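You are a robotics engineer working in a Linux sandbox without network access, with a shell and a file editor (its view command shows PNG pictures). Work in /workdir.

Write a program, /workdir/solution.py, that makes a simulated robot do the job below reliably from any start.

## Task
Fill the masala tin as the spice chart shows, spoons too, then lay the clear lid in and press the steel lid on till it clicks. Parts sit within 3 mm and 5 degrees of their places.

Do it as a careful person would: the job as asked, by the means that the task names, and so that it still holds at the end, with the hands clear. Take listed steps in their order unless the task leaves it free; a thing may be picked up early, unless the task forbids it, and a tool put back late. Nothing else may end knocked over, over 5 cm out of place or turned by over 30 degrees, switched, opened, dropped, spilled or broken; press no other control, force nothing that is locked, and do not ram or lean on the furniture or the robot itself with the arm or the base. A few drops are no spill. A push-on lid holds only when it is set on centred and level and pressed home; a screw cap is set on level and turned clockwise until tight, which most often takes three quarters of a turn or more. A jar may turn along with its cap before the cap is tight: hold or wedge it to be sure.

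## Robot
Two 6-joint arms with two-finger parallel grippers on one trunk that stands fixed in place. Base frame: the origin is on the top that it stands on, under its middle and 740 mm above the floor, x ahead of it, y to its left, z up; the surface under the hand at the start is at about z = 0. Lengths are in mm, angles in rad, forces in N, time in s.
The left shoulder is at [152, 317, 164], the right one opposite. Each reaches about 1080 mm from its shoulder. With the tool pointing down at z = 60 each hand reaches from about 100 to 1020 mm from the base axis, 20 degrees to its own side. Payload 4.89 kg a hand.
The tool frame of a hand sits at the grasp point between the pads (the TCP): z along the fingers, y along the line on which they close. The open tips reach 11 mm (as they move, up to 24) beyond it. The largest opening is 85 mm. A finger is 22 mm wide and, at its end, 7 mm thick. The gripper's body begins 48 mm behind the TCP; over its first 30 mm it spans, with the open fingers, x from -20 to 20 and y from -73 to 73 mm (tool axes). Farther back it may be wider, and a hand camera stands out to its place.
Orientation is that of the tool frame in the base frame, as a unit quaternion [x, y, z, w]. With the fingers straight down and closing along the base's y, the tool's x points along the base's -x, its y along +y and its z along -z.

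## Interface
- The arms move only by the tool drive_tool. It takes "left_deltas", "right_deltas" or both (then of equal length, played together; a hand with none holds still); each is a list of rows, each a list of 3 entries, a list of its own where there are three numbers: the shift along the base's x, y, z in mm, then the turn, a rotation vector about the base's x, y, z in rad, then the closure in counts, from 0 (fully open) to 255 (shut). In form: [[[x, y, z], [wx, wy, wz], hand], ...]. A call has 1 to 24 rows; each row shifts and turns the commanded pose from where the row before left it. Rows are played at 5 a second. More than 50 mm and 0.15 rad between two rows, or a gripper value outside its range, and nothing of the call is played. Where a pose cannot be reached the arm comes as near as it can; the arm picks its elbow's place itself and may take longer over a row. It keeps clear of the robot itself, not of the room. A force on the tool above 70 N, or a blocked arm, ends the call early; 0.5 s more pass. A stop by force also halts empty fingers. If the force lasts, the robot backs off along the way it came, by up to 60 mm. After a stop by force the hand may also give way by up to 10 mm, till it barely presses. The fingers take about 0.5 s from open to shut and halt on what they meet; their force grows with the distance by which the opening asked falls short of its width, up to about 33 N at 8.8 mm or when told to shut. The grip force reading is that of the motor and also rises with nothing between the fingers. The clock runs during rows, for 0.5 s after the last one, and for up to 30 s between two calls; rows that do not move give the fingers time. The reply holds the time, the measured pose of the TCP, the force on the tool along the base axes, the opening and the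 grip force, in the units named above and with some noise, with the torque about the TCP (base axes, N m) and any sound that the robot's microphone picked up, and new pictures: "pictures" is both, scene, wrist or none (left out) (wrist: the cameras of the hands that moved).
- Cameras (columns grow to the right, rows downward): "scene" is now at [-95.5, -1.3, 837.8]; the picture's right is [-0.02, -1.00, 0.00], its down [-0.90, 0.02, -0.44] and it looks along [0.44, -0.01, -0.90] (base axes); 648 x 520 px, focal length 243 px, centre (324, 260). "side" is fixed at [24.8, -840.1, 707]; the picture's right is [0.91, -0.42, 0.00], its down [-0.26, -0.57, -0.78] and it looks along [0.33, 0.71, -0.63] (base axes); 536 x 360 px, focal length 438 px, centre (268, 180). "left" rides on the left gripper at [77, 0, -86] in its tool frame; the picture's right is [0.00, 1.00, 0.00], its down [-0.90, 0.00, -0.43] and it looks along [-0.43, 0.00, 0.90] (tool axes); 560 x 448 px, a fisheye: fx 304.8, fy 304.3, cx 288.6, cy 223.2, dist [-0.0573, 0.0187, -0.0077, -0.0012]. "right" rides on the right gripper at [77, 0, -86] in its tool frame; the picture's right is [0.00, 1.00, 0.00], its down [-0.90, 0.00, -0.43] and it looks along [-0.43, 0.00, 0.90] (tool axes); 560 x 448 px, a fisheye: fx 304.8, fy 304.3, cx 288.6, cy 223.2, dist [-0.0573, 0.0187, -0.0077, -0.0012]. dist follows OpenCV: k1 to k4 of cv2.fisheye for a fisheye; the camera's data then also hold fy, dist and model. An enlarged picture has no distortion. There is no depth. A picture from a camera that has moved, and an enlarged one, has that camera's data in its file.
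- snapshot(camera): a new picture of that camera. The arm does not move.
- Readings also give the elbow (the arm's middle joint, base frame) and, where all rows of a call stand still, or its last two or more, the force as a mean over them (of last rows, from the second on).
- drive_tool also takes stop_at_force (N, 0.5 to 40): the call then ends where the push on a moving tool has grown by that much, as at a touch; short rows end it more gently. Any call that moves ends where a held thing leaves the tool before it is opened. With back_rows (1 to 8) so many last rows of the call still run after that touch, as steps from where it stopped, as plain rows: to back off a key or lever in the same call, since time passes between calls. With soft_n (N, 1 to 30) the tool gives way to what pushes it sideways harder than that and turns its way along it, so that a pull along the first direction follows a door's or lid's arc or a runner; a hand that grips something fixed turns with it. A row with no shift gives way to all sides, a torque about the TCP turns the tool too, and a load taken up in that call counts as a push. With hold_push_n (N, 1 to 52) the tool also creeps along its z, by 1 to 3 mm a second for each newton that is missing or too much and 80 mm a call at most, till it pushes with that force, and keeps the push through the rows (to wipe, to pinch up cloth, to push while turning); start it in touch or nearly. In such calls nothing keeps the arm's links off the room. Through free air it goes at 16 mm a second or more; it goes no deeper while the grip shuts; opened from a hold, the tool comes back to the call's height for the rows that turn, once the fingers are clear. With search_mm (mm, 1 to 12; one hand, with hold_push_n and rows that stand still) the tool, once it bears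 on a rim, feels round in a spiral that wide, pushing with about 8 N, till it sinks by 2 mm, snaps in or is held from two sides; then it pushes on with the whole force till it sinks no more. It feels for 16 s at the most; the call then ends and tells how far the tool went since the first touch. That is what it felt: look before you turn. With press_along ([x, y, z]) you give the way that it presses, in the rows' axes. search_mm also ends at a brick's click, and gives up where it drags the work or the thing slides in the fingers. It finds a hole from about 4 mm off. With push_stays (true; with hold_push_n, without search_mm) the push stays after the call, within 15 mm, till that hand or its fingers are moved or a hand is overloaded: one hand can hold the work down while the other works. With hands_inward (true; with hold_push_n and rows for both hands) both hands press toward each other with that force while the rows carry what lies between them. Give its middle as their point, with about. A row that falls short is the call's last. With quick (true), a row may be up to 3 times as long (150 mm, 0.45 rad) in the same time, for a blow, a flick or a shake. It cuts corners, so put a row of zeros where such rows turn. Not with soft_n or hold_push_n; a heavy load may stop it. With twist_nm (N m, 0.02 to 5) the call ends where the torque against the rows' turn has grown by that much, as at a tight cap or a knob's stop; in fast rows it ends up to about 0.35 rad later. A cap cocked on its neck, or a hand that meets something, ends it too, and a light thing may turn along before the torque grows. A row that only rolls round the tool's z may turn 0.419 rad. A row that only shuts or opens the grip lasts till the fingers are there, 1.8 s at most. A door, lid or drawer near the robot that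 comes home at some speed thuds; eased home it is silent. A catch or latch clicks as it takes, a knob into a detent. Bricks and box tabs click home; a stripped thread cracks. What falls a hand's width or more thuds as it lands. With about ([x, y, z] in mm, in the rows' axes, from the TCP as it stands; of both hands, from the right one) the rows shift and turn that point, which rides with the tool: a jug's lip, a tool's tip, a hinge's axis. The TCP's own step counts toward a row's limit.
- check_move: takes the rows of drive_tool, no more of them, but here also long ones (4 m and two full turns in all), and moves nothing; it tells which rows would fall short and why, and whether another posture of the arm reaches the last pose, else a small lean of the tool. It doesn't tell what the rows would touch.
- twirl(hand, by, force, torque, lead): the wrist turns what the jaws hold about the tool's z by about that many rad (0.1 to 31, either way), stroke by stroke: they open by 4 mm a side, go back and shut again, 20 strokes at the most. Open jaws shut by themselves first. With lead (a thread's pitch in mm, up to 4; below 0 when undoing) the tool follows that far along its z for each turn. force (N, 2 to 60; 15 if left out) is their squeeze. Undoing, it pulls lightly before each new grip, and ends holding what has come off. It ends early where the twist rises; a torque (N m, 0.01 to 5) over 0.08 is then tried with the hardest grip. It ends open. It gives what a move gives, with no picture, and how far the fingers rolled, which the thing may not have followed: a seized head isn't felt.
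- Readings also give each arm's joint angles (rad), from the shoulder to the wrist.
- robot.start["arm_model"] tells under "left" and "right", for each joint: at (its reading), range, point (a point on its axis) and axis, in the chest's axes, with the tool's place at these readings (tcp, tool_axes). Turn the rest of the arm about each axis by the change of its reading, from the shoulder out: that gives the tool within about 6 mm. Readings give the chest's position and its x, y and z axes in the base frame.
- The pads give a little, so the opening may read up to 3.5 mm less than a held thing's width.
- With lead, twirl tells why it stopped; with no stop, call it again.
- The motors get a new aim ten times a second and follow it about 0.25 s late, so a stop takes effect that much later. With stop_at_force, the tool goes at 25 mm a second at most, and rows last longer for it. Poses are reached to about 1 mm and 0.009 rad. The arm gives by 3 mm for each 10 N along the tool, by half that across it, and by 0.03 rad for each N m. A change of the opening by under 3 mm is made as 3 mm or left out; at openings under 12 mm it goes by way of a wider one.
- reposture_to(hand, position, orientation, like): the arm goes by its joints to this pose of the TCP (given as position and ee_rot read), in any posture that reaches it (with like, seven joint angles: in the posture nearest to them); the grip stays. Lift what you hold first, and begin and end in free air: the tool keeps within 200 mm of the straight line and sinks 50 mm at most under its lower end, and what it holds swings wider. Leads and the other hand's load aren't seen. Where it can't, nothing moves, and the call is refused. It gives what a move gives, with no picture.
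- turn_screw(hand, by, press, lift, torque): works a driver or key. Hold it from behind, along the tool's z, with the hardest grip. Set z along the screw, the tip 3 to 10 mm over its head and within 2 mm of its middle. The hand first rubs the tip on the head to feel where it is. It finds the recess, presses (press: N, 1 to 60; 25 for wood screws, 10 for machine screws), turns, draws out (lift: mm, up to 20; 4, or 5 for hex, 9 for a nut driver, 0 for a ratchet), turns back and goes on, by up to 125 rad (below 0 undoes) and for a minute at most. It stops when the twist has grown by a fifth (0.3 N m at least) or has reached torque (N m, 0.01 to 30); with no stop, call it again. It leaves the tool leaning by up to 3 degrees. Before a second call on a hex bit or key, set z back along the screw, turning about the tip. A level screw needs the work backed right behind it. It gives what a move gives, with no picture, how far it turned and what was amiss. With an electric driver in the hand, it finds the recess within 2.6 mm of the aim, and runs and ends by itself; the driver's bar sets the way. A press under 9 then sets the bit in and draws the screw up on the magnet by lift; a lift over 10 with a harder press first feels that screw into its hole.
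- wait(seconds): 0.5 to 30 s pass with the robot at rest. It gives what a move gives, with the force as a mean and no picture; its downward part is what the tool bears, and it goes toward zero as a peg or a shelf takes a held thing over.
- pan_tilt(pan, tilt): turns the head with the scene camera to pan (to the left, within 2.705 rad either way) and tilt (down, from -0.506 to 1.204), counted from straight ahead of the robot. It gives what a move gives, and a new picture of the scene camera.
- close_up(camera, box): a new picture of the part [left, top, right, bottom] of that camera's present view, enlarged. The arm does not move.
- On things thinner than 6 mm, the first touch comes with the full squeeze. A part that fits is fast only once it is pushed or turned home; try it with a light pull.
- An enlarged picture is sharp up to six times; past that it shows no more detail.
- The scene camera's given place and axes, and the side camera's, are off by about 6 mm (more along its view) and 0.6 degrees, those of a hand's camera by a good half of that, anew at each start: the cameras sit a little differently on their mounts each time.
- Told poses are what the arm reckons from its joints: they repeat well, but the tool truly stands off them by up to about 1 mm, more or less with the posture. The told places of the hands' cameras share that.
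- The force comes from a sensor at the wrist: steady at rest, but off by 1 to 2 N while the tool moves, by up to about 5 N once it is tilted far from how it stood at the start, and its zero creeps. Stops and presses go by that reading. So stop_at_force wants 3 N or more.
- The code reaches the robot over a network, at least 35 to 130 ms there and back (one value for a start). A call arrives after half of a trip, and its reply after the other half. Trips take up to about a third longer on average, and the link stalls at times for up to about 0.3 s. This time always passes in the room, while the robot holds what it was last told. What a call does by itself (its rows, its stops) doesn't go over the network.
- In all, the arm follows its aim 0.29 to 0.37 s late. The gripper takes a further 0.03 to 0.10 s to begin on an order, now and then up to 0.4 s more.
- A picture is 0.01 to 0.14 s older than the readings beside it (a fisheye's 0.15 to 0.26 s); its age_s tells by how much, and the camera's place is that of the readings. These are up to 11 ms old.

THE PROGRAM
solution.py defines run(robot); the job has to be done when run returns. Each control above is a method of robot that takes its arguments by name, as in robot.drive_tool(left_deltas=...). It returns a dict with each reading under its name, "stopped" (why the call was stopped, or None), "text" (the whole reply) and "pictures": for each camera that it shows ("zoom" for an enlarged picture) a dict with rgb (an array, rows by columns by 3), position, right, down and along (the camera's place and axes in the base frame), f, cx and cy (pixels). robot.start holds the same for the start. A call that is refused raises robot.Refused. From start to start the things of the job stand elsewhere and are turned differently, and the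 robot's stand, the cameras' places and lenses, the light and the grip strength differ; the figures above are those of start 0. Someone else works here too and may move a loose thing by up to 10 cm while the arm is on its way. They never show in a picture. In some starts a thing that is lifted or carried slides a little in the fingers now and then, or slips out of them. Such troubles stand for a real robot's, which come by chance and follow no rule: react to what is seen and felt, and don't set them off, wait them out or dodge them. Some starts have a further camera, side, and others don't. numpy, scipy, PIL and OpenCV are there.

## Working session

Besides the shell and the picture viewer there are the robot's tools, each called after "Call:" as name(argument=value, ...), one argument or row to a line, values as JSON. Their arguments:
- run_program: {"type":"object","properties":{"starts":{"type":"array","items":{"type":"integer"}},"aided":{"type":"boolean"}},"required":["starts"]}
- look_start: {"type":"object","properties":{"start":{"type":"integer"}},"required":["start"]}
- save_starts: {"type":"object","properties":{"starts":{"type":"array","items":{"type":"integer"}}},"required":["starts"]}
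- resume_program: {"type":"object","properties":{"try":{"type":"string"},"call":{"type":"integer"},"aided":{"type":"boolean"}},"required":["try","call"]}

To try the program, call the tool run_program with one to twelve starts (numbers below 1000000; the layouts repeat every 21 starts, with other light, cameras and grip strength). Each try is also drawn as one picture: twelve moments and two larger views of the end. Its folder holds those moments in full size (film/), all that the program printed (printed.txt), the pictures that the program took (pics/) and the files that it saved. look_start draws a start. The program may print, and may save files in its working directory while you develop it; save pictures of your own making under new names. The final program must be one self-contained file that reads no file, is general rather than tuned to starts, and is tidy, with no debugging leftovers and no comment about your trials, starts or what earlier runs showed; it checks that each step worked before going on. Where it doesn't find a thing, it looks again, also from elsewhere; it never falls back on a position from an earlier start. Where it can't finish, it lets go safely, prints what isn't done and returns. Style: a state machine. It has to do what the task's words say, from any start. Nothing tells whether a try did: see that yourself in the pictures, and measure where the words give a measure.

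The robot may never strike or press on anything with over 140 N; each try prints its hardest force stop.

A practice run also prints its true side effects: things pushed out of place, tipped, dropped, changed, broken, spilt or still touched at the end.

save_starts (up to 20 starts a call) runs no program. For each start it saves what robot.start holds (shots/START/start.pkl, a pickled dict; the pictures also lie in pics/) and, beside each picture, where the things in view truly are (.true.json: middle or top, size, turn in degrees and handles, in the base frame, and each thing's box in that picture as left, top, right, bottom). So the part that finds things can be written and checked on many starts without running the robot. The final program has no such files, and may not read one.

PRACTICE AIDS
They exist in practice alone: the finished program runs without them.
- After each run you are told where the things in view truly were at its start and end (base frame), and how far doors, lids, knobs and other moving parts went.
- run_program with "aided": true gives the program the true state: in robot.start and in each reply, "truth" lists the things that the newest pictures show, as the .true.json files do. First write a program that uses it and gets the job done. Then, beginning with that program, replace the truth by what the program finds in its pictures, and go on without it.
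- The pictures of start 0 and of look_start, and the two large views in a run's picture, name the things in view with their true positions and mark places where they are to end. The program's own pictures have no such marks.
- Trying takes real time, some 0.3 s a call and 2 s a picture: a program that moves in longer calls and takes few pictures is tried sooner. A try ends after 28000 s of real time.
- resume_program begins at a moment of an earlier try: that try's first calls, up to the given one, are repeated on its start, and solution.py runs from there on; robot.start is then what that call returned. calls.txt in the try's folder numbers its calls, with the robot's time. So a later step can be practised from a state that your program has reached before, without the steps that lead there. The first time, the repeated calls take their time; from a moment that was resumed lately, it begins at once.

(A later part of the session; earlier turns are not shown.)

```bash
cd /workdir && cat dev/log.py dev/build.sh dev/ed.py dev/sv.py; ls runs | tail -30
```

```text
# ---- development logging
import pickle,time
np.set_printoptions(suppress=True,precision=1,linewidth=200)
_logfile=open('log.txt','w');_print=print
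def print(*a):_print(*a,file=_logfile,flush=True)
LOG=dict(views=[],dumps=[],job=None,state='',n=0,truth={})
_call=Rig.call
def _logged_call(self,control,**a):
    r=_call(self,control,**a);LOG['n']+=1
    if isinstance(r,dict):
        if r.get('truth') and r.get('pictures'):LOG['now']=r['truth']
        if control=='drive_tool' and ('hold_push_n' in a or any(w in r['text'] for w in('click','thud','sound','heard'))):print('   TEXT',[l for l in r['text'].split('\n') if not l.startswith(('left_','right_','chest','head','time'))][:6])
    return r
Rig.call=_logged_call
_view=Rig.view
def _logged_view(self,picture,arm=None):
    v=_view(self,picture,arm);v.truth=LOG.get('now',[]);j=LOG['job']
    v.index=len(LOG['views'])
    LOG['views'].append(dict(pic={k:(cv2.imencode('.png',x)[1] if k=='rgb' else x) for k,x in picture.items()},truth=v.truth,hand=arm and arm.hand,state=LOG['state'],call=LOG['n'],
        readings={k:x for k,x in self.readings.items() if k.endswith(('position','ee_rot','grip_width'))},err=arm and arm.camera_error,
        step=str(j.step),held=j.hold and (str(j.hold.thing),j.hold.carried(j.arm.pose).place,j.hold.carried(j.arm.pose).yaw),
        things=[(t.kind.name,t.spice,t.place.copy(),t.yaw) for t in self.world.things],table=self.world.table and (self.world.table.yaw,self.world.table.low,self.world.table.high)))
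    return v
Rig.view=_logged_view
def _dump(j):
    w=j.world
    return pickle.dumps(dict(call=LOG['n'],step=str(j.step),table=(w.table.yaw,w.table.low,w.table.high),boards=[(b.width,b.foot,b.yaw) for b in w.boards],things=[(t.kind.name,t.place,t.yaw,t.spice,t.colours) for t in w.things],
      steps=[(s.kind.name,s.spice,s.slot,w.things.index(s.thing) if s.thing else None,dict(s.tries)) for s in j.steps],pattern=j.pattern_yaw,arm=j.arm.hand,arms=[(a.closure,a.camera_error,a.rest,a.at_rest) for a in w.arms]))
def _restore(j,d):
    K={k.name:k for k in COUNTS};w=j.world;w.table=Table(*d['table']);w.boards=[Board(*b) for b in d['boards']];w.things=[Thing(K[t[0]],*t[1:]) for t in d['things']]
    j.steps=[Step(K[k],s,n,None if i is None else w.things[i],Counter(t)) for k,s,n,i,t in d['steps']];j.pattern_yaw=d['pattern']
    for a,x in zip(w.arms,d['arms']):
        a.closure,a.camera_error,a.rest,a.at_rest=x
        if a.hand==d['arm']:j.arm=a
    Job.survey=lambda self:State.CHOOSE;LOG['n']=d['call']
def _wrap_state(name):
    f=getattr(Job,name)
    def g(self):
        if name=='choose':LOG['dumps'].append(_dump(self))
        LOG['state']=name;t0=time.process_time();n0=LOG['n']
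        try:return f(self)
        finally:
            if name!='choose':
                x=''
                if name=='approach' and self.pick:x=f'{self.pick.arm.hand} {self.pick.pose*[1,1,1,57.3,57.3]} w{self.pick.grip.width} a{self.pick.grip.ahead} o{self.pick.opening} direct {self.pick.direct} s{self.pick.score:.0f}'
                if name=='inspect' and self.world.all(TIN):x=' '.join(f'{s.spice[:4]}{s.kind.name[:2]}:{apart(s.thing.place,self.target(s).place):.1f}'+('/%.1fdeg'%np.degrees(wrap(s.thing.yaw-self.target(s).yaw)) if s.kind is SPOON else '') for s in self.steps if s.thing and s.thing.place[2]>0)
                if name in('search','calibrate'):x=' '.join(f'{t.kind.name[:3]}{t.place[:2].round()}' for t in self.world.things)
                if name=='inspect' and str(self.step)=='clear lid' and 'now' in LOG:x+=' TRUE '+_judge(LOG['now'])
                if name=='grasp':x='w %.1f'%self.arm.opening+' dF '+str(self.arm.reading('force')-LOG.get('F',0))
                print(f"[{n0}] t{self.rig.readings['time_s']:.0f} cpu{time.process_time()-t0:.1f} {name} {self.step} {x}")
    setattr(Job,name,g)
for _s in State:_wrap_state(_s.name.lower())
_lower=Job.lower
def _l(self,pose,**k):
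    e=self.arm.position[:2]-pose[:2];r=_lower(self,pose,**k);print('   lower short %.1f'%r,'above',e,'xy err',self.arm.position[:2]-pose[:2],'F',self.arm.reading('force'));return r
Job.lower=_l
_ch=Job.check_hold
def _c(self,view):
    o=self.hold.offset;r=_ch(self,view)
    if not r or length(self.hold.offset-o)>1.5:print('   hold',r,self.hold.offset-o,'w',self.arm.opening)
    return r
Job.check_hold=_c
_holds=Grip.holds
def _h(self,arm):
    r=_holds(self,arm)
    if not r:print('   no hold',arm.opening,arm.reading('gripper_force'))
    return r
Grip.holds=_h
_fc=fit_camera
def fit_camera(s):
    r=_fc(s);print('   camera',len(s),r[0]*[1,1,1,1e3,1e3,1e3],'spread %.2f'%r[1]);return r
_fg=Job.forget
def _f(self,t):print('   forget',t,t.place);_fg(self,t)
Job.forget=_f
_lc=locate
def locate(view,world,thing,carried=()):
    r=_lc(view,world,thing,carried)
    if r is None or apart(r.place,thing.place)>3:print('   locate',thing,thing.place,'->',r and r.place,'view',getattr(view,'index',None))
    return r
_mh=measure_held
def measure_held(view,thing):
    r=_mh(view,thing)
    if r is None:print('   held unseen, view',view.index)
    return r
_tr=Arm.trim
def _t(self,pose):
    a=self.position[:2]-pose[:2];_tr(self,pose)
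    if np.abs(a).max()>.65:print('   trim',a,'->',self.position[:2]-pose[:2])
Arm.trim=_t
def _judge(T):
    g=lambda n:[t for t in T if t['name']==n];z=lambda t:complex(*t['centre'][:2])
    try:
        c=z(g('masala tin')[0]);names='chilli coriander mustard turmeric cumin cardamom'.split()
        P=np.array([z(g(n+' cup')[0])-c for n in names]);Q=60.5*np.exp(-1j*around(6));a=np.angle((P*Q.conj()).sum());Q=Q*np.exp(1j*a)
        sp=[(round(float(np.abs(z(t)-c-Q[[0,3]]).min()),1),round(float(np.degrees(wrap(np.radians(t['yaw']+90)-a)))),t['centre'][2]) for t in g('spice spoon')]
        return 'salt %.1f ring %s yaw %.1f spoons %s lids %s tilts %s'%(abs(z(g('salt cup')[0])-c),np.abs(P-Q),np.degrees(a),sp,[(round(abs(z(t)-c),1),t['centre'][2]) for t in g('clear inner lid')+g('masala tin lid')],[(t['name'],t['tilt']) for t in T if t['tilt']>1])
    except IndexError:return 'incomplete truth'
def run(robot):
    job=LOG['job']=Job(robot)
    if 'RESUME' in globals():_restore(job,pickle.loads(RESUME))
    try:
        job.run()
        if robot.start.get('truth'):_print('JUDGE',_judge(robot.pan_tilt(pan=0,tilt=1.15)['truth']))
    finally:
        pickle.dump(LOG['dumps'],open('dumps.pkl','wb'));[pickle.dump(LOG['views'][k:k+70],open('views%s.pkl'%('_%02d'%(k//70) if k else ''),'wb')) for k in range(0,len(LOG['views']),70)];_print('closed',job.closed,'troubles',[str(t)[:70] for t in job.troubles][:5],'tries',' '.join(f"{s}:{''.join(k[:2]+str(n) for k,n in s.tries.items())}" for s in job.steps if sum(s.tries.values())>3+2*(s.kind in LIDS) or s.tries['nudge']))
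#!/bin/bash
# build.sh truth | log | final
cd /workdir
case $1 in
 truth) cat src/*.py dev/aid.py dev/truthy.py dev/log.py > solution.py;;
 log) cat src/*.py dev/log.py $2 > solution.py;;
 final) cat src/*.py > solution.py;;
esac
python3 -m py_compile solution.py && wc -l solution.py
def sub(f,a,b):
    f='/workdir/'+f;s=open(f).read();assert s.count(a)==1,(f,a[:60],s.count(a));open(f,'w').write(s.replace(a,b))
def between(f,a,b,new):
    f='/workdir/'+f;s=open(f).read();assert s.count(a)==1,(f,a,s.count(a));i=s.index(a);k=s.index(b,i+len(a)) if b else len(s);open(f,'w').write(s[:i]+new+s[k:])
G,W,V,S,A,P,J='src/1_geometry.py','src/2_world.py','src/3_view.py','src/4a_vision.py','src/5_arm.py','src/6_grasp.py','src/7_job.py'
C='src/4b_chart.py'
"""sv.py RUN:idx ... : shows views with the robot mask dimmed and the known things' contours"""
from calib import *
K={k.name:k for k in COUNTS}
def rview(d):
    v=cview(d,{d['hand']:d['err']});v.known=[Thing(K[t[0]],t[2],t[3],t[1]) for t in d['things']];return v
def rworld(d,run):
    w=World();w.table=Table(*d['table']);w.things=[Thing(K[t[0]],t[2].copy(),t[3],t[1]) for t in d['things']]
    w.boards=[Board(*b) for b in pickle.loads(pickle.load(open(f'/workdir/runs/{run}/dumps.pkl','rb'))[0])['boards']];return w
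if __name__=='__main__':
    ims=[];C={}
    for a in sys.argv[1:]:
        if ':' in a:r,a=a.split(':')
        if r not in C:C[r]=load_views(r)
        d=C[r][int(a)];v=rview(d);im=v.picture['rgb'][...,::-1].copy();im[v.sight<1e4]=im[v.sight<1e4]*.8+(50,0,0)
        for t in v.known:
            for p in v.project(t.contour()[0][::3]):
                if np.abs(p).max()<2000:cv2.circle(im,tuple(np.round(p).astype(int)),0,(255,0,255))
        im=cv2.resize(im,(560,448));cv2.putText(im,f"{r[4:]} {a} {d['state']}",(5,18),0,0.6,(0,0,255),2);ims.append(im)
    while len(ims)%3 and len(ims)>3:ims.append(ims[0]*0)
    cv2.imwrite('/workdir/v/show.png',np.vstack([np.hstack(ims[k:k+3]) for k in range(0,len(ims),3)]))
026_start2
026_start7
027_start4
027_start9
028_start3
029_start1
029_start16
029_start4
029_start9
030_start1
031_start0
031_start2
031_start3
031_start5
031_start6
031_start7
031_start8
031_start9
032_start10
032_start11
032_start12
032_start13
032_start14
032_start15
032_start16
032_start17
032_start18
032_start19
032_start20
032_start7
```

```bash
cd /workdir && for s in 13 14; do echo == $s; grep -v "^   trim\|lower short -\|lower short [01]" runs/032_start$s/log.txt | cut -c1-230 | awk 'NR>0' | head -120 | tail -90; done
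```

```text
== 13
[149] t234 cpu0.1 grasp coriander cup w 57.7 dF [ 0.7  0.2 -1.2]
[153] t251 cpu0.5 put coriander cup 
[162] t256 cpu0.2 inspect coriander cup saltcu:0.3 mustcu:1.3 turmcu:0.9 coricu:0.9
[167] t264 cpu0.4 approach chilli cup left [213.8  55.9  44.4 -48.    0. ] w58 a0.0 o85.0 direct True s40
[173] t271 cpu0.1 grasp chilli cup w 57.7 dF [ 0.2 -0.5 -1.2]
[177] t286 cpu0.4 put chilli cup 
[186] t290 cpu0.2 inspect chilli cup saltcu:0.5 mustcu:1.2 turmcu:0.7 coricu:0.3 chilcu:0.6
[191] t295 cpu0.4 approach cumin cup left [456.7  28.5  44.4 -30.    0. ] w58 a0.0 o85.0 direct True s36
[195] t301 cpu0.1 grasp cumin cup w 56.7 dF [ 0.4  0.3 -1.1]
[199] t317 cpu0.5 put cumin cup 
[207] t321 cpu0.2 inspect cumin cup saltcu:0.7 mustcu:1.5 turmcu:0.8 coricu:0.4 chilcu:0.4 cumicu:0.4
[212] t331 cpu0.5 approach cardamom cup right [ 476.1 -212.9   51.    12.     0. ] w5.5 a0.0 o26 direct True s37
[218] t337 cpu0.1 grasp cardamom cup w 5.3 dF [-0.2 -0.3 -2. ]
[222] t354 cpu0.6 put cardamom cup 
[231] t358 cpu0.2 inspect cardamom cup saltcu:0.5 mustcu:1.3 turmcu:0.9 coricu:0.6 chilcu:0.4 cumicu:0.1 cardcu:1.2
[236] t367 cpu0.2 approach chilli spoon left [415.4 170.   28.5  74.5   0. ] w8 a0.0 o30 direct True s26
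[242] t374 cpu0.1 grasp chilli spoon w 8.1 dF [-0.1  0.2 -1.1]
   locate tin [317.7 -98.8   0. ] -> [ 312.8 -109.2    0. ] view 60
[247] t389 cpu0.4 put chilli spoon 
[257] t397 cpu0.5 inspect chilli spoon saltcu:0.1 mustcu:3.4 turmcu:3.4 coricu:2.1 chilcu:3.2 cumicu:3.6 cardcu:3.5 chilsp:1.3/-0.7deg
[265] t409 cpu0.1 nudge_cup mustard cup 
[273] t422 cpu0.5 inspect mustard cup saltcu:0.2 mustcu:1.1 turmcu:3.2 coricu:2.0 chilcu:3.1 cumicu:3.7 cardcu:3.8 chilsp:1.5/-0.6deg
[282] t438 cpu0.1 nudge_cup turmeric cup 
[291] t448 cpu0.5 inspect turmeric cup saltcu:0.1 mustcu:1.0 turmcu:0.6 coricu:1.9 chilcu:3.1 cumicu:3.6 cardcu:3.3 chilsp:1.5/-0.6deg
[299] t460 cpu0.1 nudge_cup coriander cup 
[308] t469 cpu0.5 inspect coriander cup saltcu:0.1 mustcu:1.2 turmcu:0.6 coricu:0.4 chilcu:3.4 cumicu:3.5 cardcu:3.7 chilsp:1.3/-1.0deg
[316] t485 cpu0.1 nudge_cup chilli cup 
[325] t497 cpu0.5 inspect chilli cup saltcu:0.3 mustcu:0.9 turmcu:0.5 coricu:0.3 chilcu:0.6 cumicu:3.8 cardcu:3.5 chilsp:3.1/-0.3deg
[334] t509 cpu0.1 nudge_cup cumin cup 
[342] t517 cpu0.5 inspect cumin cup saltcu:0.4 mustcu:1.2 turmcu:0.7 coricu:0.4 chilcu:0.7 cumicu:2.9 cardcu:3.3 chilsp:2.9/0.2deg
[350] t529 cpu0.1 nudge_cup cumin cup 
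[358] t537 cpu0.5 inspect cumin cup saltcu:0.2 mustcu:1.3 turmcu:0.8 coricu:0.4 chilcu:0.8 cumicu:0.9 cardcu:3.4 chilsp:2.9/0.2deg
[366] t547 cpu0.1 nudge_cup cardamom cup 
[374] t556 cpu0.5 inspect cardamom cup saltcu:0.2 mustcu:1.0 turmcu:0.5 coricu:0.4 chilcu:0.3 cumicu:0.6 cardcu:1.0 chilsp:3.0/0.1deg
[382] t569 cpu0.0 nudge_spoon chilli spoon 
[388] t574 cpu0.3 inspect chilli spoon saltcu:1.0 mustcu:1.3 turmcu:0.4 coricu:0.3 chilcu:0.6 cumicu:0.3 cardcu:1.4 chilsp:1.2/0.2deg
[393] t578 cpu0.2 approach turmeric spoon left [304.2 166.3  28.5 -32.1   0. ] w8 a0.0 o30 direct True s30
[397] t584 cpu0.1 grasp turmeric spoon w 8.1 dF [-0.1 -0.3 -1.5]
   locate tin [ 313.1 -111.2    0. ] -> None view 89
[401] t588 cpu0.2 put turmeric spoon 
[405] t597 cpu0.0 set_aside turmeric spoon 
[410] t597 cpu0.0 approach turmeric spoon left [303.3 161.2  28.5 -70.3   0. ] w8 a0.0 o30 direct True s29
   locate tin [ 313.1 -111.2    0. ] -> [ 326. -166.    0.] view 90
[411] t606 cpu0.5 inspect turmeric spoon saltcu:0.6 mustcu:11.8 turmcu:11.9 coricu:14.1 chilcu:11.8 cumicu:13.3 cardcu:11.7 chilsp:3.2/-161.8deg
[419] t620 cpu0.1 nudge_cup mustard cup 
[427] t630 cpu0.4 inspect mustard cup saltcu:0.9 mustcu:0.8 turmcu:5.8 coricu:14.9 chilcu:14.3 cumicu:11.2 cardcu:14.8 chilsp:10.8/-70.9deg
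[435] t647 cpu0.1 nudge_cup turmeric cup 
[444] t660 cpu0.5 inspect turmeric cup saltcu:0.7 mustcu:0.6 turmcu:0.9 coricu:14.7 chilcu:14.5 cumicu:6.0 cardcu:11.0 chilsp:15.7/13.6deg
[453] t672 cpu0.1 nudge_cup coriander cup 
[461] t685 cpu0.7 inspect coriander cup saltcu:0.7 mustcu:0.7 turmcu:0.3 coricu:1.3 chilcu:14.4 cumicu:5.4 cardcu:10.6 chilsp:15.6/14.0deg
[472] t697 cpu0.1 nudge_cup chilli cup 
[481] t707 cpu0.4 inspect chilli cup saltcu:0.9 mustcu:0.7 turmcu:0.6 coricu:0.6 chilcu:2.7 cumicu:5.8 cardcu:10.9 chilsp:26.1/144.7deg
[489] t720 cpu0.1 nudge_cup chilli cup 
[497] t729 cpu0.4 inspect chilli cup saltcu:1.2 mustcu:0.7 turmcu:0.8 coricu:0.6 chilcu:1.0 cumicu:5.5 cardcu:10.9 chilsp:29.7/100.0deg
[505] t747 cpu0.1 nudge_cup cumin cup 
[514] t760 cpu0.4 inspect cumin cup saltcu:0.7 mustcu:0.7 turmcu:0.7 coricu:0.8 chilcu:0.9 cumicu:0.9 cardcu:3.7 chilsp:33.7/123.1deg
[523] t774 cpu0.1 nudge_cup cardamom cup 
[531] t784 cpu0.4 inspect cardamom cup saltcu:0.7 mustcu:0.7 turmcu:0.4 coricu:0.9 chilcu:1.1 cumicu:0.9 cardcu:0.7 chilsp:29.4/123.9deg
[539] t797 cpu4.1 approach chilli spoon right [ 364.7 -129.6   56.5   46.8    0. ] w8 a0.0 o12.0 direct False s-0
[545] t800 cpu0.0 grasp chilli spoon w 12.1 dF [ 1.7 -0.8  0.1]
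grasp: the fingers met something on the way to the spoon
[547] t802 cpu0.0 recover chilli spoon 
[548] t810 cpu0.5 inspect chilli spoon saltcu:0.6 mustcu:1.6 turmcu:1.0 coricu:1.5 chilcu:1.6 cumicu:1.3 cardcu:1.0 chilsp:29.1/121.3deg
   locate spoon [ 359.  -136.2   28. ] -> [ 362.5 -127.1   28. ] view 117
[556] t820 cpu4.1 approach chilli spoon right [ 371.3 -123.8   55.7   45.3   38. ] w8 a0.0 o12.0 direct False s-9
[560] t829 cpu0.5 inspect chilli spoon saltcu:0.5 mustcu:1.7 turmcu:1.0 coricu:1.7 chilcu:2.0 cumicu:1.2 cardcu:1.1 chilsp:25.2/-170.6deg
   locate spoon [ 363.5 -136.7   28. ] -> [ 367.2 -129.4   28. ] view 120
[568] t843 cpu4.3 approach chilli spoon left [ 361.  -131.1   56.   -66.6   15. ] w8 a0.0 o12.0 direct False s-4
[574] t852 cpu0.5 inspect chilli spoon saltcu:0.9 mustcu:0.8 turmcu:0.6 coricu:0.5 chilcu:1.5 cumicu:1.1 cardcu:0.7 chilsp:28.3/119.6deg
   locate spoon [ 361.1 -136.8   28. ] -> [ 369.3 -130.7   28. ] view 123
[582] t860 cpu4.3 approach chilli spoon left [ 355.6 -146.7   56.   -42.    15. ] w20 a0.0 o24.0 direct False s-23
[586] t869 cpu0.5 inspect chilli spoon saltcu:0.8 mustcu:1.2 turmcu:0.8 coricu:0.8 chilcu:1.1 cumicu:1.2 cardcu:1.0 chilsp:29.5/121.1deg
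   locate spoon [ 358.9 -138.8   28. ] -> [ 359.4 -132.8   28. ] view 126
   locate spoon [ 359.4 -132.8   28. ] -> [ 361.6 -136.1   28. ] view 127
   locate spoon [ 361.6 -136.1   28. ] -> [ 359.6 -129.4   28. ] view 128
[594] t881 cpu4.5 approach chilli spoon left [ 353.2 -143.3   54.   -42.     0. ] w20 a0.0 o26 direct False s-17
[602] t889 cpu0.5 inspect chilli spoon saltcu:1.1 mustcu:0.7 turmcu:0.6 coricu:0.8 chilcu:0.8 cumicu:1.0 cardcu:0.9 chilsp:29.8/115.8deg
   locate spoon [ 359.2 -136.7   28. ] -> [ 364.5 -130.8   28. ] view 131
[610] t901 cpu4.6 approach chilli spoon left [ 366.5 -130.6   56.5   39.8    0. ] w8 a0.0 o14 direct False s1
[614] t913 cpu0.6 inspect chilli spoon saltcu:0.9 mustcu:0.6 turmcu:0.8 coricu:0.5 chilcu:0.9 cumicu:1.1 cardcu:0.8 chilsp:29.3/128.6deg
   locate spoon [ 362.5 -134.    28. ] -> [ 366.  -125.9   28. ] view 135
[623] t929 cpu4.5 approach chilli spoon right [ 375.8 -122.7   55.7   40.5   38. ] w8 a0.0 o12.0 direct False s-9
[631] t939 cpu0.5 inspect chilli spoon saltcu:0.7 mustcu:1.6 turmcu:1.0 coricu:1.7 chilcu:1.9 cumicu:0.7 cardcu:0.8 chilsp:27.7/125.5deg
   locate spoon [ 361.3 -135.    28. ] -> [ 368.3 -132.5   28. ] view 138
[639] t952 cpu4.3 approach chilli spoon left [ 356.8 -145.5   56.   -39.    15. ] w20 a0.0 o24.0 direct False s-22
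[645] t961 cpu0.5 inspect chilli spoon saltcu:1.1 mustcu:0.9 turmcu:0.6 coricu:0.7 chilcu:1.0 cumicu:1.2 cardcu:0.9 chilsp:29.2/118.8deg
   locate spoon [ 360.  -137.2   28. ] -> [ 356.  -137.8   28. ] view 141
   locate spoon [ 356.  -137.8   28. ] -> [ 358.9 -132.9   28. ] view 142
   locate spoon [ 358.9 -132.9   28. ] -> [ 365.9 -126.6   28. ] view 143
[653] t978 cpu4.7 approach chilli spoon right [ 372.8 -122.2   55.7   37.5   38. ] w8 a0.0 o12.0 direct False s-9
== 14
[149] t211 cpu0.1 grasp turmeric cup w 57.6 dF [ 0.   0.4 -0.9]
[153] t223 cpu0.4 put turmeric cup 
[161] t227 cpu0.2 inspect turmeric cup saltcu:0.8 mustcu:0.5 turmcu:0.5
[166] t231 cpu0.5 approach coriander cup left [266.4 244.8  44.4  -9.    0. ] w58 a0.0 o85.0 direct True s41
[170] t237 cpu0.1 grasp coriander cup w 57.6 dF [ 0.4 -0.4 -1.1]
[174] t255 cpu0.6 put coriander cup 
[183] t259 cpu0.2 inspect coriander cup saltcu:0.7 mustcu:0.3 turmcu:0.4 coricu:0.8
   locate chilli cup [369.4 253.    0. ] -> [368.5 196.1   0. ] view 49
[188] t263 cpu0.4 approach chilli cup left [369.4 253.   44.4  -6.    0. ] w58 a0.0 o85.0 direct True s40
[192] t267 cpu0.3 approach chilli cup left [368.5 196.1  44.4  51.    0. ] w58 a0.0 o85.0 direct True s39
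[196] t274 cpu0.1 grasp chilli cup w 57.2 dF [ 0.6  0.  -0.8]
[200] t289 cpu0.4 put chilli cup 
[209] t293 cpu0.2 inspect chilli cup saltcu:0.6 mustcu:1.1 turmcu:0.4 coricu:0.4 chilcu:0.5
[214] t297 cpu0.4 approach cumin cup left [483.9 192.5  44.4 -12.    0. ] w58 a0.0 o85.0 direct True s37
[218] t304 cpu0.1 grasp cumin cup w 57.6 dF [-0.1 -0.2 -1. ]
[223] t318 cpu0.4 put cumin cup 
[232] t322 cpu0.2 inspect cumin cup saltcu:1.4 mustcu:0.3 turmcu:0.1 coricu:0.1 chilcu:0.7 cumicu:0.2
[237] t332 cpu0.5 approach cardamom cup right [455.7 -20.7  51.   33.    0. ] w5.5 a0.0 o26 direct True s35
[243] t339 cpu0.1 grasp cardamom cup w 5.2 dF [-0.4 -0.1 -1.1]
[249] t354 cpu0.9 put cardamom cup 
[257] t358 cpu0.2 inspect cardamom cup saltcu:0.4 mustcu:0.2 turmcu:0.9 coricu:0.8 chilcu:0.6 cumicu:0.2 cardcu:0.8
[262] t367 cpu0.2 approach chilli spoon left [511.   82.4  28.5 -23.5   0. ] w8 a0.0 o30 direct True s18
[268] t372 cpu0.1 grasp chilli spoon w 8.0 dF [-0.4  0.1 -0.5]
   locate tin [321.   68.2   0. ] -> [304.3  66.9   0. ] view 68
[272] t385 cpu0.4 put chilli spoon 
   locate tin [304.5  67.1   0. ] -> [301.4  67.    0. ] view 70
[282] t394 cpu0.5 inspect chilli spoon saltcu:1.4 mustcu:1.0 turmcu:1.5 coricu:0.8 chilcu:2.4 cumicu:1.9 cardcu:2.2 chilsp:2.8/0.3deg
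[290] t410 cpu0.1 nudge_cup chilli cup 
[299] t421 cpu0.5 inspect chilli cup saltcu:1.5 mustcu:1.2 turmcu:1.7 coricu:0.9 chilcu:0.6 cumicu:2.4 cardcu:2.6 chilsp:2.4/1.4deg
[308] t434 cpu0.1 nudge_cup cumin cup 
[317] t443 cpu0.5 inspect cumin cup saltcu:1.5 mustcu:0.5 turmcu:1.4 coricu:1.6 chilcu:1.4 cumicu:0.9 cardcu:2.6 chilsp:2.1/1.6deg
[325] t456 cpu0.1 nudge_cup cardamom cup 
[333] t466 cpu0.5 inspect cardamom cup saltcu:1.5 mustcu:1.0 turmcu:1.4 coricu:0.7 chilcu:0.7 cumicu:0.7 cardcu:0.4 chilsp:2.3/1.5deg
[341] t479 cpu0.0 nudge_spoon chilli spoon 
[347] t489 cpu0.5 inspect chilli spoon saltcu:1.4 mustcu:1.0 turmcu:1.4 coricu:1.0 chilcu:0.9 cumicu:0.9 cardcu:0.5 chilsp:0.4/0.0deg
[355] t494 cpu0.2 approach turmeric spoon left [548.4 456.4  28.5  18.6   0. ] w8 a0.0 o30 direct True s23
[359] t500 cpu0.1 grasp turmeric spoon w 8.0 dF [-0.4 -0.8 -0.9]
   locate tin [301.3  67.5   0. ] -> None view 86
[364] t506 cpu0.3 put turmeric spoon 
   TEXT ["left joints allow a turn about the tool's z of: [0.873, -5.061]", 'heard: thud']
   lower short 2.3 above [ 0.1 -0.6] xy err [-0.2 -0.8] F [ 1.3 -0.7 -0.7]
[368] t517 cpu0.1 set_aside turmeric spoon 
[374] t517 cpu0.0 approach turmeric spoon left [ 538.2  439.8   28.5 -100.     0. ] w8 a0.0 o30 direct True s22
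   locate tin [301.3  67.5   0. ] -> [391.6 142.    0. ] view 87
[375] t529 cpu0.5 inspect turmeric spoon saltcu:3.7 mustcu:7.1 turmcu:2.3 coricu:7.1 chilcu:9.7 cumicu:5.3 cardcu:8.1 chilsp:7.7/21.9deg
[383] t542 cpu0.1 nudge_cup salt cup 
[391] t550 cpu0.5 inspect salt cup saltcu:1.6 mustcu:6.8 turmcu:2.4 coricu:7.4 chilcu:10.1 cumicu:5.1 cardcu:7.8 chilsp:15.1/23.1deg
[399] t560 cpu0.1 nudge_cup mustard cup 
[407] t570 cpu0.5 inspect mustard cup saltcu:0.8 mustcu:0.7 turmcu:2.3 coricu:4.1 chilcu:8.5 cumicu:4.5 cardcu:6.9 chilsp:9.1/26.3deg
[415] t582 cpu0.1 nudge_cup turmeric cup 
[423] t591 cpu0.4 inspect turmeric cup saltcu:0.7 mustcu:0.8 turmcu:1.1 coricu:4.1 chilcu:8.5 cumicu:4.6 cardcu:6.6 chilsp:9.2/26.3deg
[431] t607 cpu0.1 nudge_cup coriander cup 
[440] t620 cpu0.5 inspect coriander cup saltcu:1.7 mustcu:1.4 turmcu:2.1 coricu:1.1 chilcu:4.8 cumicu:5.2 cardcu:8.0 chilsp:7.3/30.2deg
[449] t632 cpu0.1 nudge_cup chilli cup 
[457] t644 cpu0.5 inspect chilli cup saltcu:1.0 mustcu:0.6 turmcu:1.4 coricu:0.0 chilcu:0.7 cumicu:5.1 cardcu:7.8 chilsp:5.4/31.0deg
[466] t658 cpu0.1 nudge_cup cumin cup 
[474] t667 cpu0.5 inspect cumin cup saltcu:0.7 mustcu:1.8 turmcu:1.3 coricu:0.0 chilcu:0.4 cumicu:1.8 cardcu:4.6 chilsp:5.5/31.1deg
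[482] t681 cpu0.1 nudge_cup cardamom cup 
[491] t691 cpu0.4 inspect cardamom cup saltcu:0.8 mustcu:1.7 turmcu:1.4 coricu:0.2 chilcu:0.6 cumicu:0.5 cardcu:0.4 chilsp:5.5/31.3deg
[499] t706 cpu0.0 nudge_spoon chilli spoon 
[505] t710 cpu0.2 inspect chilli spoon saltcu:1.0 mustcu:0.7 turmcu:1.2 coricu:0.6 chilcu:0.8 cumicu:0.5 cardcu:0.4 chilsp:0.7/3.4deg
[510] t719 cpu0.2 approach turmeric spoon left [537.7 439.1  28.5  80.    0. ] w8 a0.0 o30 direct True s23
[515] t725 cpu0.1 grasp turmeric spoon w 8.0 dF [-0.1  0.8 -0.7]
[519] t729 cpu0.1 put turmeric spoon 
put: stopped in row 14 (left hand): the held thing left the tool; the commanded pose is now the measured one
   no hold 6.0 0.0
   forget spoon [372.7 211.6  64.9]
[522] t730 cpu0.0 recover turmeric spoon 
   locate tin [392.6 141.4   0. ] -> [382.8 120.3   0. ] view 114
[523] t741 cpu0.5 inspect turmeric spoon saltcu:2.0 mustcu:6.7 turmcu:5.0 coricu:7.3 chilcu:8.2 cumicu:4.5 cardcu:6.7 chilsp:4.3/9.0deg
[532] t750 cpu3.1 search turmeric spoon tin[383. 120.] cup[444. 113.] cup[407.  64.] cup[421. 169.] spo[444. 114.] cup[385. 121.] cup[361. 178.] ste[ 141. -226.] cle[367. 487.] cup[346.  71.] cup[325. 129.] spo[400. 314.]
[541] t762 cpu0.1 nudge_cup salt cup 
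[550] t771 cpu0.4 inspect salt cup saltcu:0.8 mustcu:6.8 turmcu:4.9 coricu:6.9 chilcu:8.0 cumicu:4.1 cardcu:6.7 chilsp:4.3/8.6deg
[558] t787 cpu0.1 nudge_cup mustard cup 
[568] t798 cpu0.5 inspect mustard cup saltcu:1.1 mustcu:0.5 turmcu:2.9 coricu:7.3 chilcu:8.3 cumicu:3.3 cardcu:7.6 chilsp:4.3/8.9deg
[577] t814 cpu0.1 nudge_cup turmeric cup 
[586] t826 cpu0.5 inspect turmeric cup saltcu:0.7 mustcu:0.4 turmcu:0.7 coricu:7.3 chilcu:8.3 cumicu:3.1 cardcu:6.2 chilsp:4.2/8.8deg
[595] t839 cpu0.1 nudge_cup coriander cup 
[603] t848 cpu0.5 inspect coriander cup saltcu:0.3 mustcu:0.8 turmcu:0.4 coricu:0.2 chilcu:7.6 cumicu:2.7 cardcu:6.0 chilsp:4.0/8.5deg
[611] t859 cpu0.2 nudge_cup chilli cup 
[619] t867 cpu0.6 inspect chilli cup saltcu:0.4 mustcu:0.3 turmcu:0.6 coricu:0.6 chilcu:0.2 cumicu:4.3 cardcu:6.9 chilsp:0.4/8.0deg
[627] t882 cpu0.1 nudge_cup cumin cup 
[635] t893 cpu0.5 inspect cumin cup saltcu:0.8 mustcu:0.3 turmcu:1.1 coricu:1.1 chilcu:0.5 cumicu:0.4 cardcu:5.6 chilsp:0.8/8.2deg
[644] t906 cpu0.1 nudge_cup cardamom cup 
[653] t914 cpu0.5 inspect cardamom cup saltcu:0.9 mustcu:0.5 turmcu:0.3 coricu:0.2 chilcu:0.5 cumicu:0.6 cardcu:1.3 chilsp:0.1/8.1deg
[661] t925 cpu0.0 nudge_spoon chilli spoon 
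[667] t935 cpu0.6 inspect chilli spoon saltcu:0.8 mustcu:0.2 turmcu:0.6 coricu:0.6 chilcu:0.0 cumicu:1.1 cardcu:1.2 chilsp:0.4/5.4deg
[675] t949 cpu0.0 nudge_spoon chilli spoon 
[681] t953 cpu0.3 inspect chilli spoon saltcu:0.5 mustcu:0.1 turmcu:0.9 coricu:1.1 chilcu:0.1 cumicu:1.5 cardcu:1.0 chilsp:0.5/0.7deg
   locate spoon [399.9 314.4   0. ] -> [396.2 314.2   0. ] view 143
```

```bash
cd /workdir && for s in 11 12 19 16; do echo == $s; grep -v "^   trim\|lower short -\|lower short [01]" runs/032_start$s/log.txt | cut -c1-200 | grep -n -m1 -B8 -A10 "^set_aside:\|^nudge_cup:" ; done
```

```text
== 11
66-[405] t572 cpu0.4 inspect cumin cup saltcu:1.1 mustcu:0.7 turmcu:0.7 coricu:0.7 chilcu:0.4 cumicu:1.1 cardcu:4.0
67-[414] t585 cpu0.1 nudge_cup cardamom cup 
68-[422] t590 cpu0.2 inspect cardamom cup saltcu:1.7 mustcu:0.8 turmcu:0.9 coricu:0.4 chilcu:0.3 cumicu:0.9 cardcu:1.1
69-[427] t597 cpu0.2 approach chilli spoon left [  54.5  162.3   28.5 -120.5    0. ] w8 a0.0 o30 direct True s23
70-[431] t603 cpu0.1 grasp chilli spoon w 8.1 dF [ 0.3  0.1 -0.8]
71-   locate tin [225.5  85.6   0. ] -> [314.5  52.7   0. ] view 97
72-[436] t626 cpu0.7 put chilli spoon 
73-[453] t630 cpu0.1 set_aside chilli spoon 
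74:set_aside: stopped in row 17 (left hand): the force on the tool passed its limit at 74 N (the readings are from after the stop); the commanded pose is now the measured one
75-[455] t630 cpu0.0 recover chilli spoon 
76-[455] t632 cpu0.0 set_aside chilli spoon 
77-set_aside: stopped in row 3 (left hand): the force on the tool passed its limit at 73 N (the readings are from after the stop); the commanded pose is now the measured one
78-[457] t632 cpu0.0 recover chilli spoon 
79-[457] t633 cpu0.0 set_aside chilli spoon 
80-set_aside: stopped in row 3 (left hand): the force on the tool passed its limit at 74 N (the readings are from after the stop); the commanded pose is now the measured one
81-[459] t633 cpu0.0 recover chilli spoon 
82-[459] t634 cpu0.0 set_aside chilli spoon 
83-set_aside: stopped in row 3 (left hand): the force on the tool passed its limit at 75 N (the readings are from after the stop); the commanded pose is now the measured one
84-[461] t634 cpu0.0 recover chilli spoon 
== 12
45-[251] t377 cpu0.1 grasp cardamom cup w 5.1 dF [-0.2 -0.8 -1. ]
46-[255] t401 cpu1.6 put cardamom cup 
47-[265] t405 cpu0.2 inspect cardamom cup saltcu:1.2 mustcu:0.3 turmcu:1.1 coricu:0.7 chilcu:0.8 cumicu:1.3 cardcu:1.2
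48-[270] t412 cpu0.2 approach chilli spoon left [427.8 187.6  28.5  33.8   0. ] w8 a0.0 o30 direct True s23
49-[274] t418 cpu0.1 grasp chilli spoon w 8.2 dF [ 0.1 -0.4 -0.4]
50-   locate tin [263.3 147.7   0. ] -> [241.4 144.9   0. ] view 66
51-[278] t442 cpu0.6 put chilli spoon 
52-[295] t445 cpu0.0 set_aside chilli spoon 
53:set_aside: the left arm fell short of its aim
54-[297] t445 cpu0.0 recover chilli spoon 
55-[297] t446 cpu0.0 set_aside chilli spoon 
56-set_aside: the left arm fell short of its aim
57-[299] t446 cpu0.0 recover chilli spoon 
58-[299] t448 cpu0.0 set_aside chilli spoon 
59-set_aside: stopped in row 2 (left hand): the force on the tool passed its limit at 87 N (the readings are from after the stop); the commanded pose is now the measured one
60-[301] t448 cpu0.0 recover chilli spoon 
61-[301] t449 cpu0.0 set_aside chilli spoon 
62-set_aside: the left arm fell short of its aim
63-[303] t449 cpu0.0 recover chilli spoon 
== 19
44-[253] t356 cpu0.1 grasp cardamom cup w 5.3 dF [-0.4 -0.5 -1.2]
45-[258] t373 cpu0.9 put cardamom cup 
46-[267] t378 cpu0.2 inspect cardamom cup saltcu:0.2 mustcu:0.3 turmcu:1.1 coricu:1.1 chilcu:0.8 cumicu:0.6 cardcu:0.4
47-[272] t387 cpu0.2 approach chilli spoon left [496.8 146.5  28.5  72.2   0. ] w8 a0.0 o30 direct True s24
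48-[278] t392 cpu0.1 grasp chilli spoon w 8.1 dF [ 0.  -0.1 -0.8]
49-   locate tin [321.1 113.8   0. ] -> [298.  114.1   0. ] view 68
50-[282] t416 cpu0.6 put chilli spoon 
51-[300] t419 cpu0.0 set_aside chilli spoon 
52:set_aside: the left arm fell short of its aim
53-[302] t419 cpu0.0 recover chilli spoon 
54-[302] t421 cpu0.0 set_aside chilli spoon 
55-set_aside: the left arm fell short of its aim
56-[304] t421 cpu0.0 recover chilli spoon 
57-[304] t422 cpu0.0 set_aside chilli spoon 
58-set_aside: stopped in row 2 (left hand): the force on the tool passed its limit at 76 N (the readings are from after the stop); the commanded pose is now the measured one
59-[306] t422 cpu0.0 recover chilli spoon 
60-[306] t423 cpu0.0 set_aside chilli spoon 
61-set_aside: the left arm fell short of its aim
62-[308] t423 cpu0.0 recover chilli spoon 
== 16
81-[467] t668 cpu0.1 grasp chilli spoon w 8.0 dF [-0.5 -0.3 -0.8]
82-   locate tin [ 199.7 -182.3    0. ] -> [ 188.1 -200.     0. ] view 113
83-   hold True [1.6 0.  0. ] w 8.0
84-[471] t681 cpu0.3 put chilli spoon 
85-[482] t691 cpu0.4 inspect chilli spoon saltcu:2.5 mustcu:5.1 turmcu:5.5 coricu:0.7 chilcu:4.6 cumicu:7.1 cardcu:6.5 chilsp:0.9/-0.7deg
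86-[490] t709 cpu0.1 nudge_cup salt cup 
87-[499] t722 cpu0.4 inspect salt cup saltcu:1.5 mustcu:4.3 turmcu:5.3 coricu:0.8 chilcu:5.1 cumicu:7.2 cardcu:7.1 chilsp:0.7/-0.6deg
88-[508] t722 cpu0.0 nudge_cup mustard cup 
89:nudge_cup: the mustard cup is out of reach
90-[508] t722 cpu0.0 recover mustard cup 
91-[508] t729 cpu0.4 inspect mustard cup saltcu:1.6 mustcu:5.0 turmcu:5.6 coricu:1.1 chilcu:4.8 cumicu:7.3 cardcu:6.7 chilsp:0.9/-0.9deg
92-[514] t729 cpu0.0 nudge_cup mustard cup 
93-nudge_cup: the mustard cup is out of reach
94-[514] t729 cpu0.0 recover mustard cup 
95-[514] t736 cpu0.4 inspect mustard cup saltcu:1.6 mustcu:4.5 turmcu:5.4 coricu:1.4 chilcu:4.7 cumicu:7.1 cardcu:6.4 chilsp:0.9/-0.7deg
96-[520] t736 cpu0.0 nudge_cup mustard cup 
97-nudge_cup: the mustard cup is out of reach
98-[520] t736 cpu0.0 recover mustard cup 
99-[520] t742 cpu0.4 inspect mustard cup saltcu:2.2 mustcu:5.3 turmcu:6.1 coricu:1.9 chilcu:3.9 cumicu:7.1 cardcu:6.0 chilsp:1.1/-0.9deg
```

```bash
cd /workdir && grep -v "^   trim\|lower short -\|lower short [01]" runs/032_start16/log.txt | cut -c1-260 | head -50; echo; head -20 runs/032_start15/log.txt | cut -c1-260
```

```text
[0] t15 cpu0.6 survey None 
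[11] t17 cpu1.5 read_chart None 
[13] t20 cpu0.2 search None tin[ 188. -109.]
   forget tin [ 189.1 -103.9    0. ]
[14] t43 cpu2.0 calibrate None 
calibrate: the tin did not stay in its place for the calibration
[30] t43 cpu0.0 recover None 
[30] t50 cpu0.9 search None tin[ 213. -162.]
   camera 5 [ 0.9  0.3  2.2 -4.3  2.8 -0. ] spread 0.20
[36] t77 cpu7.2 calibrate None tin[ 211. -163.] cup[356. -33.] spo[318.  50.] cup[ 417. -148.]
   camera 5 [ 4.2 -1.3 -7.9 -3.  -1.7  1.6] spread 0.31
   locate tin [ 208.1 -163.2   -0. ] -> [ 211.8 -163.5    0. ] view None
[53] t105 cpu7.0 calibrate None tin[ 212. -163.] cup[356. -34.] spo[318.  49.] cup[ 418. -148.]
[70] t144 cpu4.2 search None tin[ 212. -163.] cup[357. -33.] spo[319.  50.] cup[ 417. -148.] cup[100.  32.] spo[341. 124.] cup[457.  14.] cup[ 457. -287.] ste[ 303. -522.] cle[111. 217.] cup[372. 202.] cup[ 527. -420.]
[101] t144 cpu0.4 approach salt cup right [ 526.9 -419.5   44.4  -18.     0. ] w58 a0.0 o85.0 direct True s46
[102] t148 cpu0.2 inspect salt cup 
[105] t156 cpu0.5 approach salt cup right [ 526.1 -420.2   44.4  -18.     0. ] w58 a0.0 o85.0 direct True s46
[110] t163 cpu0.1 grasp salt cup w 56.4 dF [-0.3  0.1 -1.1]
[114] t177 cpu0.4 put salt cup 
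[122] t181 cpu0.2 inspect salt cup saltcu:0.2
[127] t186 cpu0.3 approach mustard cup right [372.  201.5  44.4  51.    0. ] w58 a0.0 o85.0 direct True s34
[131] t192 cpu0.1 grasp mustard cup w 56.8 dF [-0.5 -0.1 -1.2]
[135] t210 cpu1.1 put mustard cup 
[144] t215 cpu0.2 inspect mustard cup saltcu:0.4 mustcu:0.2
[149] t218 cpu0.3 approach turmeric cup right [356.3 -34.4  44.4  36.    0. ] w58 a0.0 o85.0 direct True s34
[153] t226 cpu0.1 grasp turmeric cup w 0.0 dF [-0.8  0.8  3.4]
grasp: stopped in row 4 (right hand): the held thing left the tool; the commanded pose is now the measured one
   no hold 0.0 15.0
   forget turmeric cup [355.9 -33.9  17.5]
[158] t228 cpu0.0 recover turmeric cup 
[159] t233 cpu0.2 inspect turmeric cup saltcu:0.5 mustcu:0.6
[164] t235 cpu0.3 search turmeric cup tin[ 212. -163.] spo[319.  50.] cup[ 416. -147.] cup[100.  32.] spo[341. 125.] cup[457.  14.] cup[ 455. -285.] ste[ 303. -522.] cle[111. 217.] cup[ 191. -221.] cup[ 212. -163.] cup[371. -56.]
[167] t239 cpu0.3 approach turmeric cup right [371.5 -56.3  44.4  48.    0. ] w58 a0.0 o85.0 direct True s34
[171] t245 cpu0.1 grasp turmeric cup w 57.6 dF [-0.3  0.1 -1.6]
[175] t262 cpu0.7 put turmeric cup 
[184] t270 cpu0.4 inspect turmeric cup saltcu:0.7 mustcu:1.1 turmcu:1.0
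[192] t275 cpu0.3 approach coriander cup right [456.4  13.2  44.4  33.    0. ] w58 a0.0 o85.0 direct True s35
[196] t282 cpu0.1 grasp coriander cup w 57.2 dF [ 0.4 -0.9 -1.1]
[201] t297 cpu0.4 put coriander cup 
[210] t301 cpu0.2 inspect coriander cup saltcu:0.6 mustcu:0.3 turmcu:0.9 coricu:0.4
[215] t307 cpu0.4 approach chilli cup right [101.   31.9  44.4  69.    0. ] w58 a0.0 o85.0 direct True s32
[219] t315 cpu0.1 grasp chilli cup w 57.6 dF [ 0.1 -0.1 -1.2]
[224] t329 cpu0.5 put chilli cup 
[232] t337 cpu0.4 inspect chilli cup saltcu:0.5 mustcu:0.7 turmcu:1.2 coricu:0.2 chilcu:1.7
[240] t354 cpu0.1 nudge_cup chilli cup 
[250] t359 cpu0.2 inspect chilli cup saltcu:1.3 mustcu:0.2 turmcu:0.9 coricu:0.5 chilcu:0.4
   locate cumin cup [ 454.8 -284.5    0. ] -> [ 455.9 -287.8    0. ] view 69
[255] t365 cpu0.5 approach cumin cup right [ 455.9 -287.6   44.4    0.     0. ] w58 a0.0 o85.0 direct True s38
[261] t372 cpu0.1 grasp cumin cup w 56.8 dF [ 0.1 -0.4 -1.1]
[265] t390 cpu0.7 put cumin cup 

[0] t14 cpu0.6 survey None 
[11] t15 cpu1.5 read_chart None 
[13] t18 cpu0.2 search None tin[287. 140.]
   camera 5 [ 0.2 -2.8  0.7  6.  -3.8 -4.3] spread 0.21
   locate tin [292.3 132.3   0. ] -> [296.2 133.    0. ] view None
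[14] t37 cpu7.3 calibrate None tin[296. 133.] cup[461.   6.] cup[177. 332.] cup[274. -23.] spo[273. 303.] cup[ 98. 215.] cup[457. 166.]
   camera 5 [  7.1  -0.8  -0.9  -7.4  -6.2 -20.6] spread 0.24
   locate tin [290.5 136.2  -0. ] -> [296.3 133.6   0. ] view None
[29] t63 cpu4.1 calibrate None tin[296. 134.] cup[463.   9.] cup[174. 329.] cup[277. -23.] spo[270. 303.] cup[ 99. 212.] cup[456. 169.] spo[430. 332.]
Not found: clear lid
[46] t270 cpu12.2 search None tin[296. 134.] cup[462.   8.] cup[177. 329.] cup[275. -21.] spo[272. 303.] cup[100. 216.] cup[457. 166.] spo[433. 330.] ste[ 273. -269.] cup[109. -35.] cup[438. 477.]
Not done: the tin is not filled and closed.
[211] t274 cpu0.0 finish None 
```

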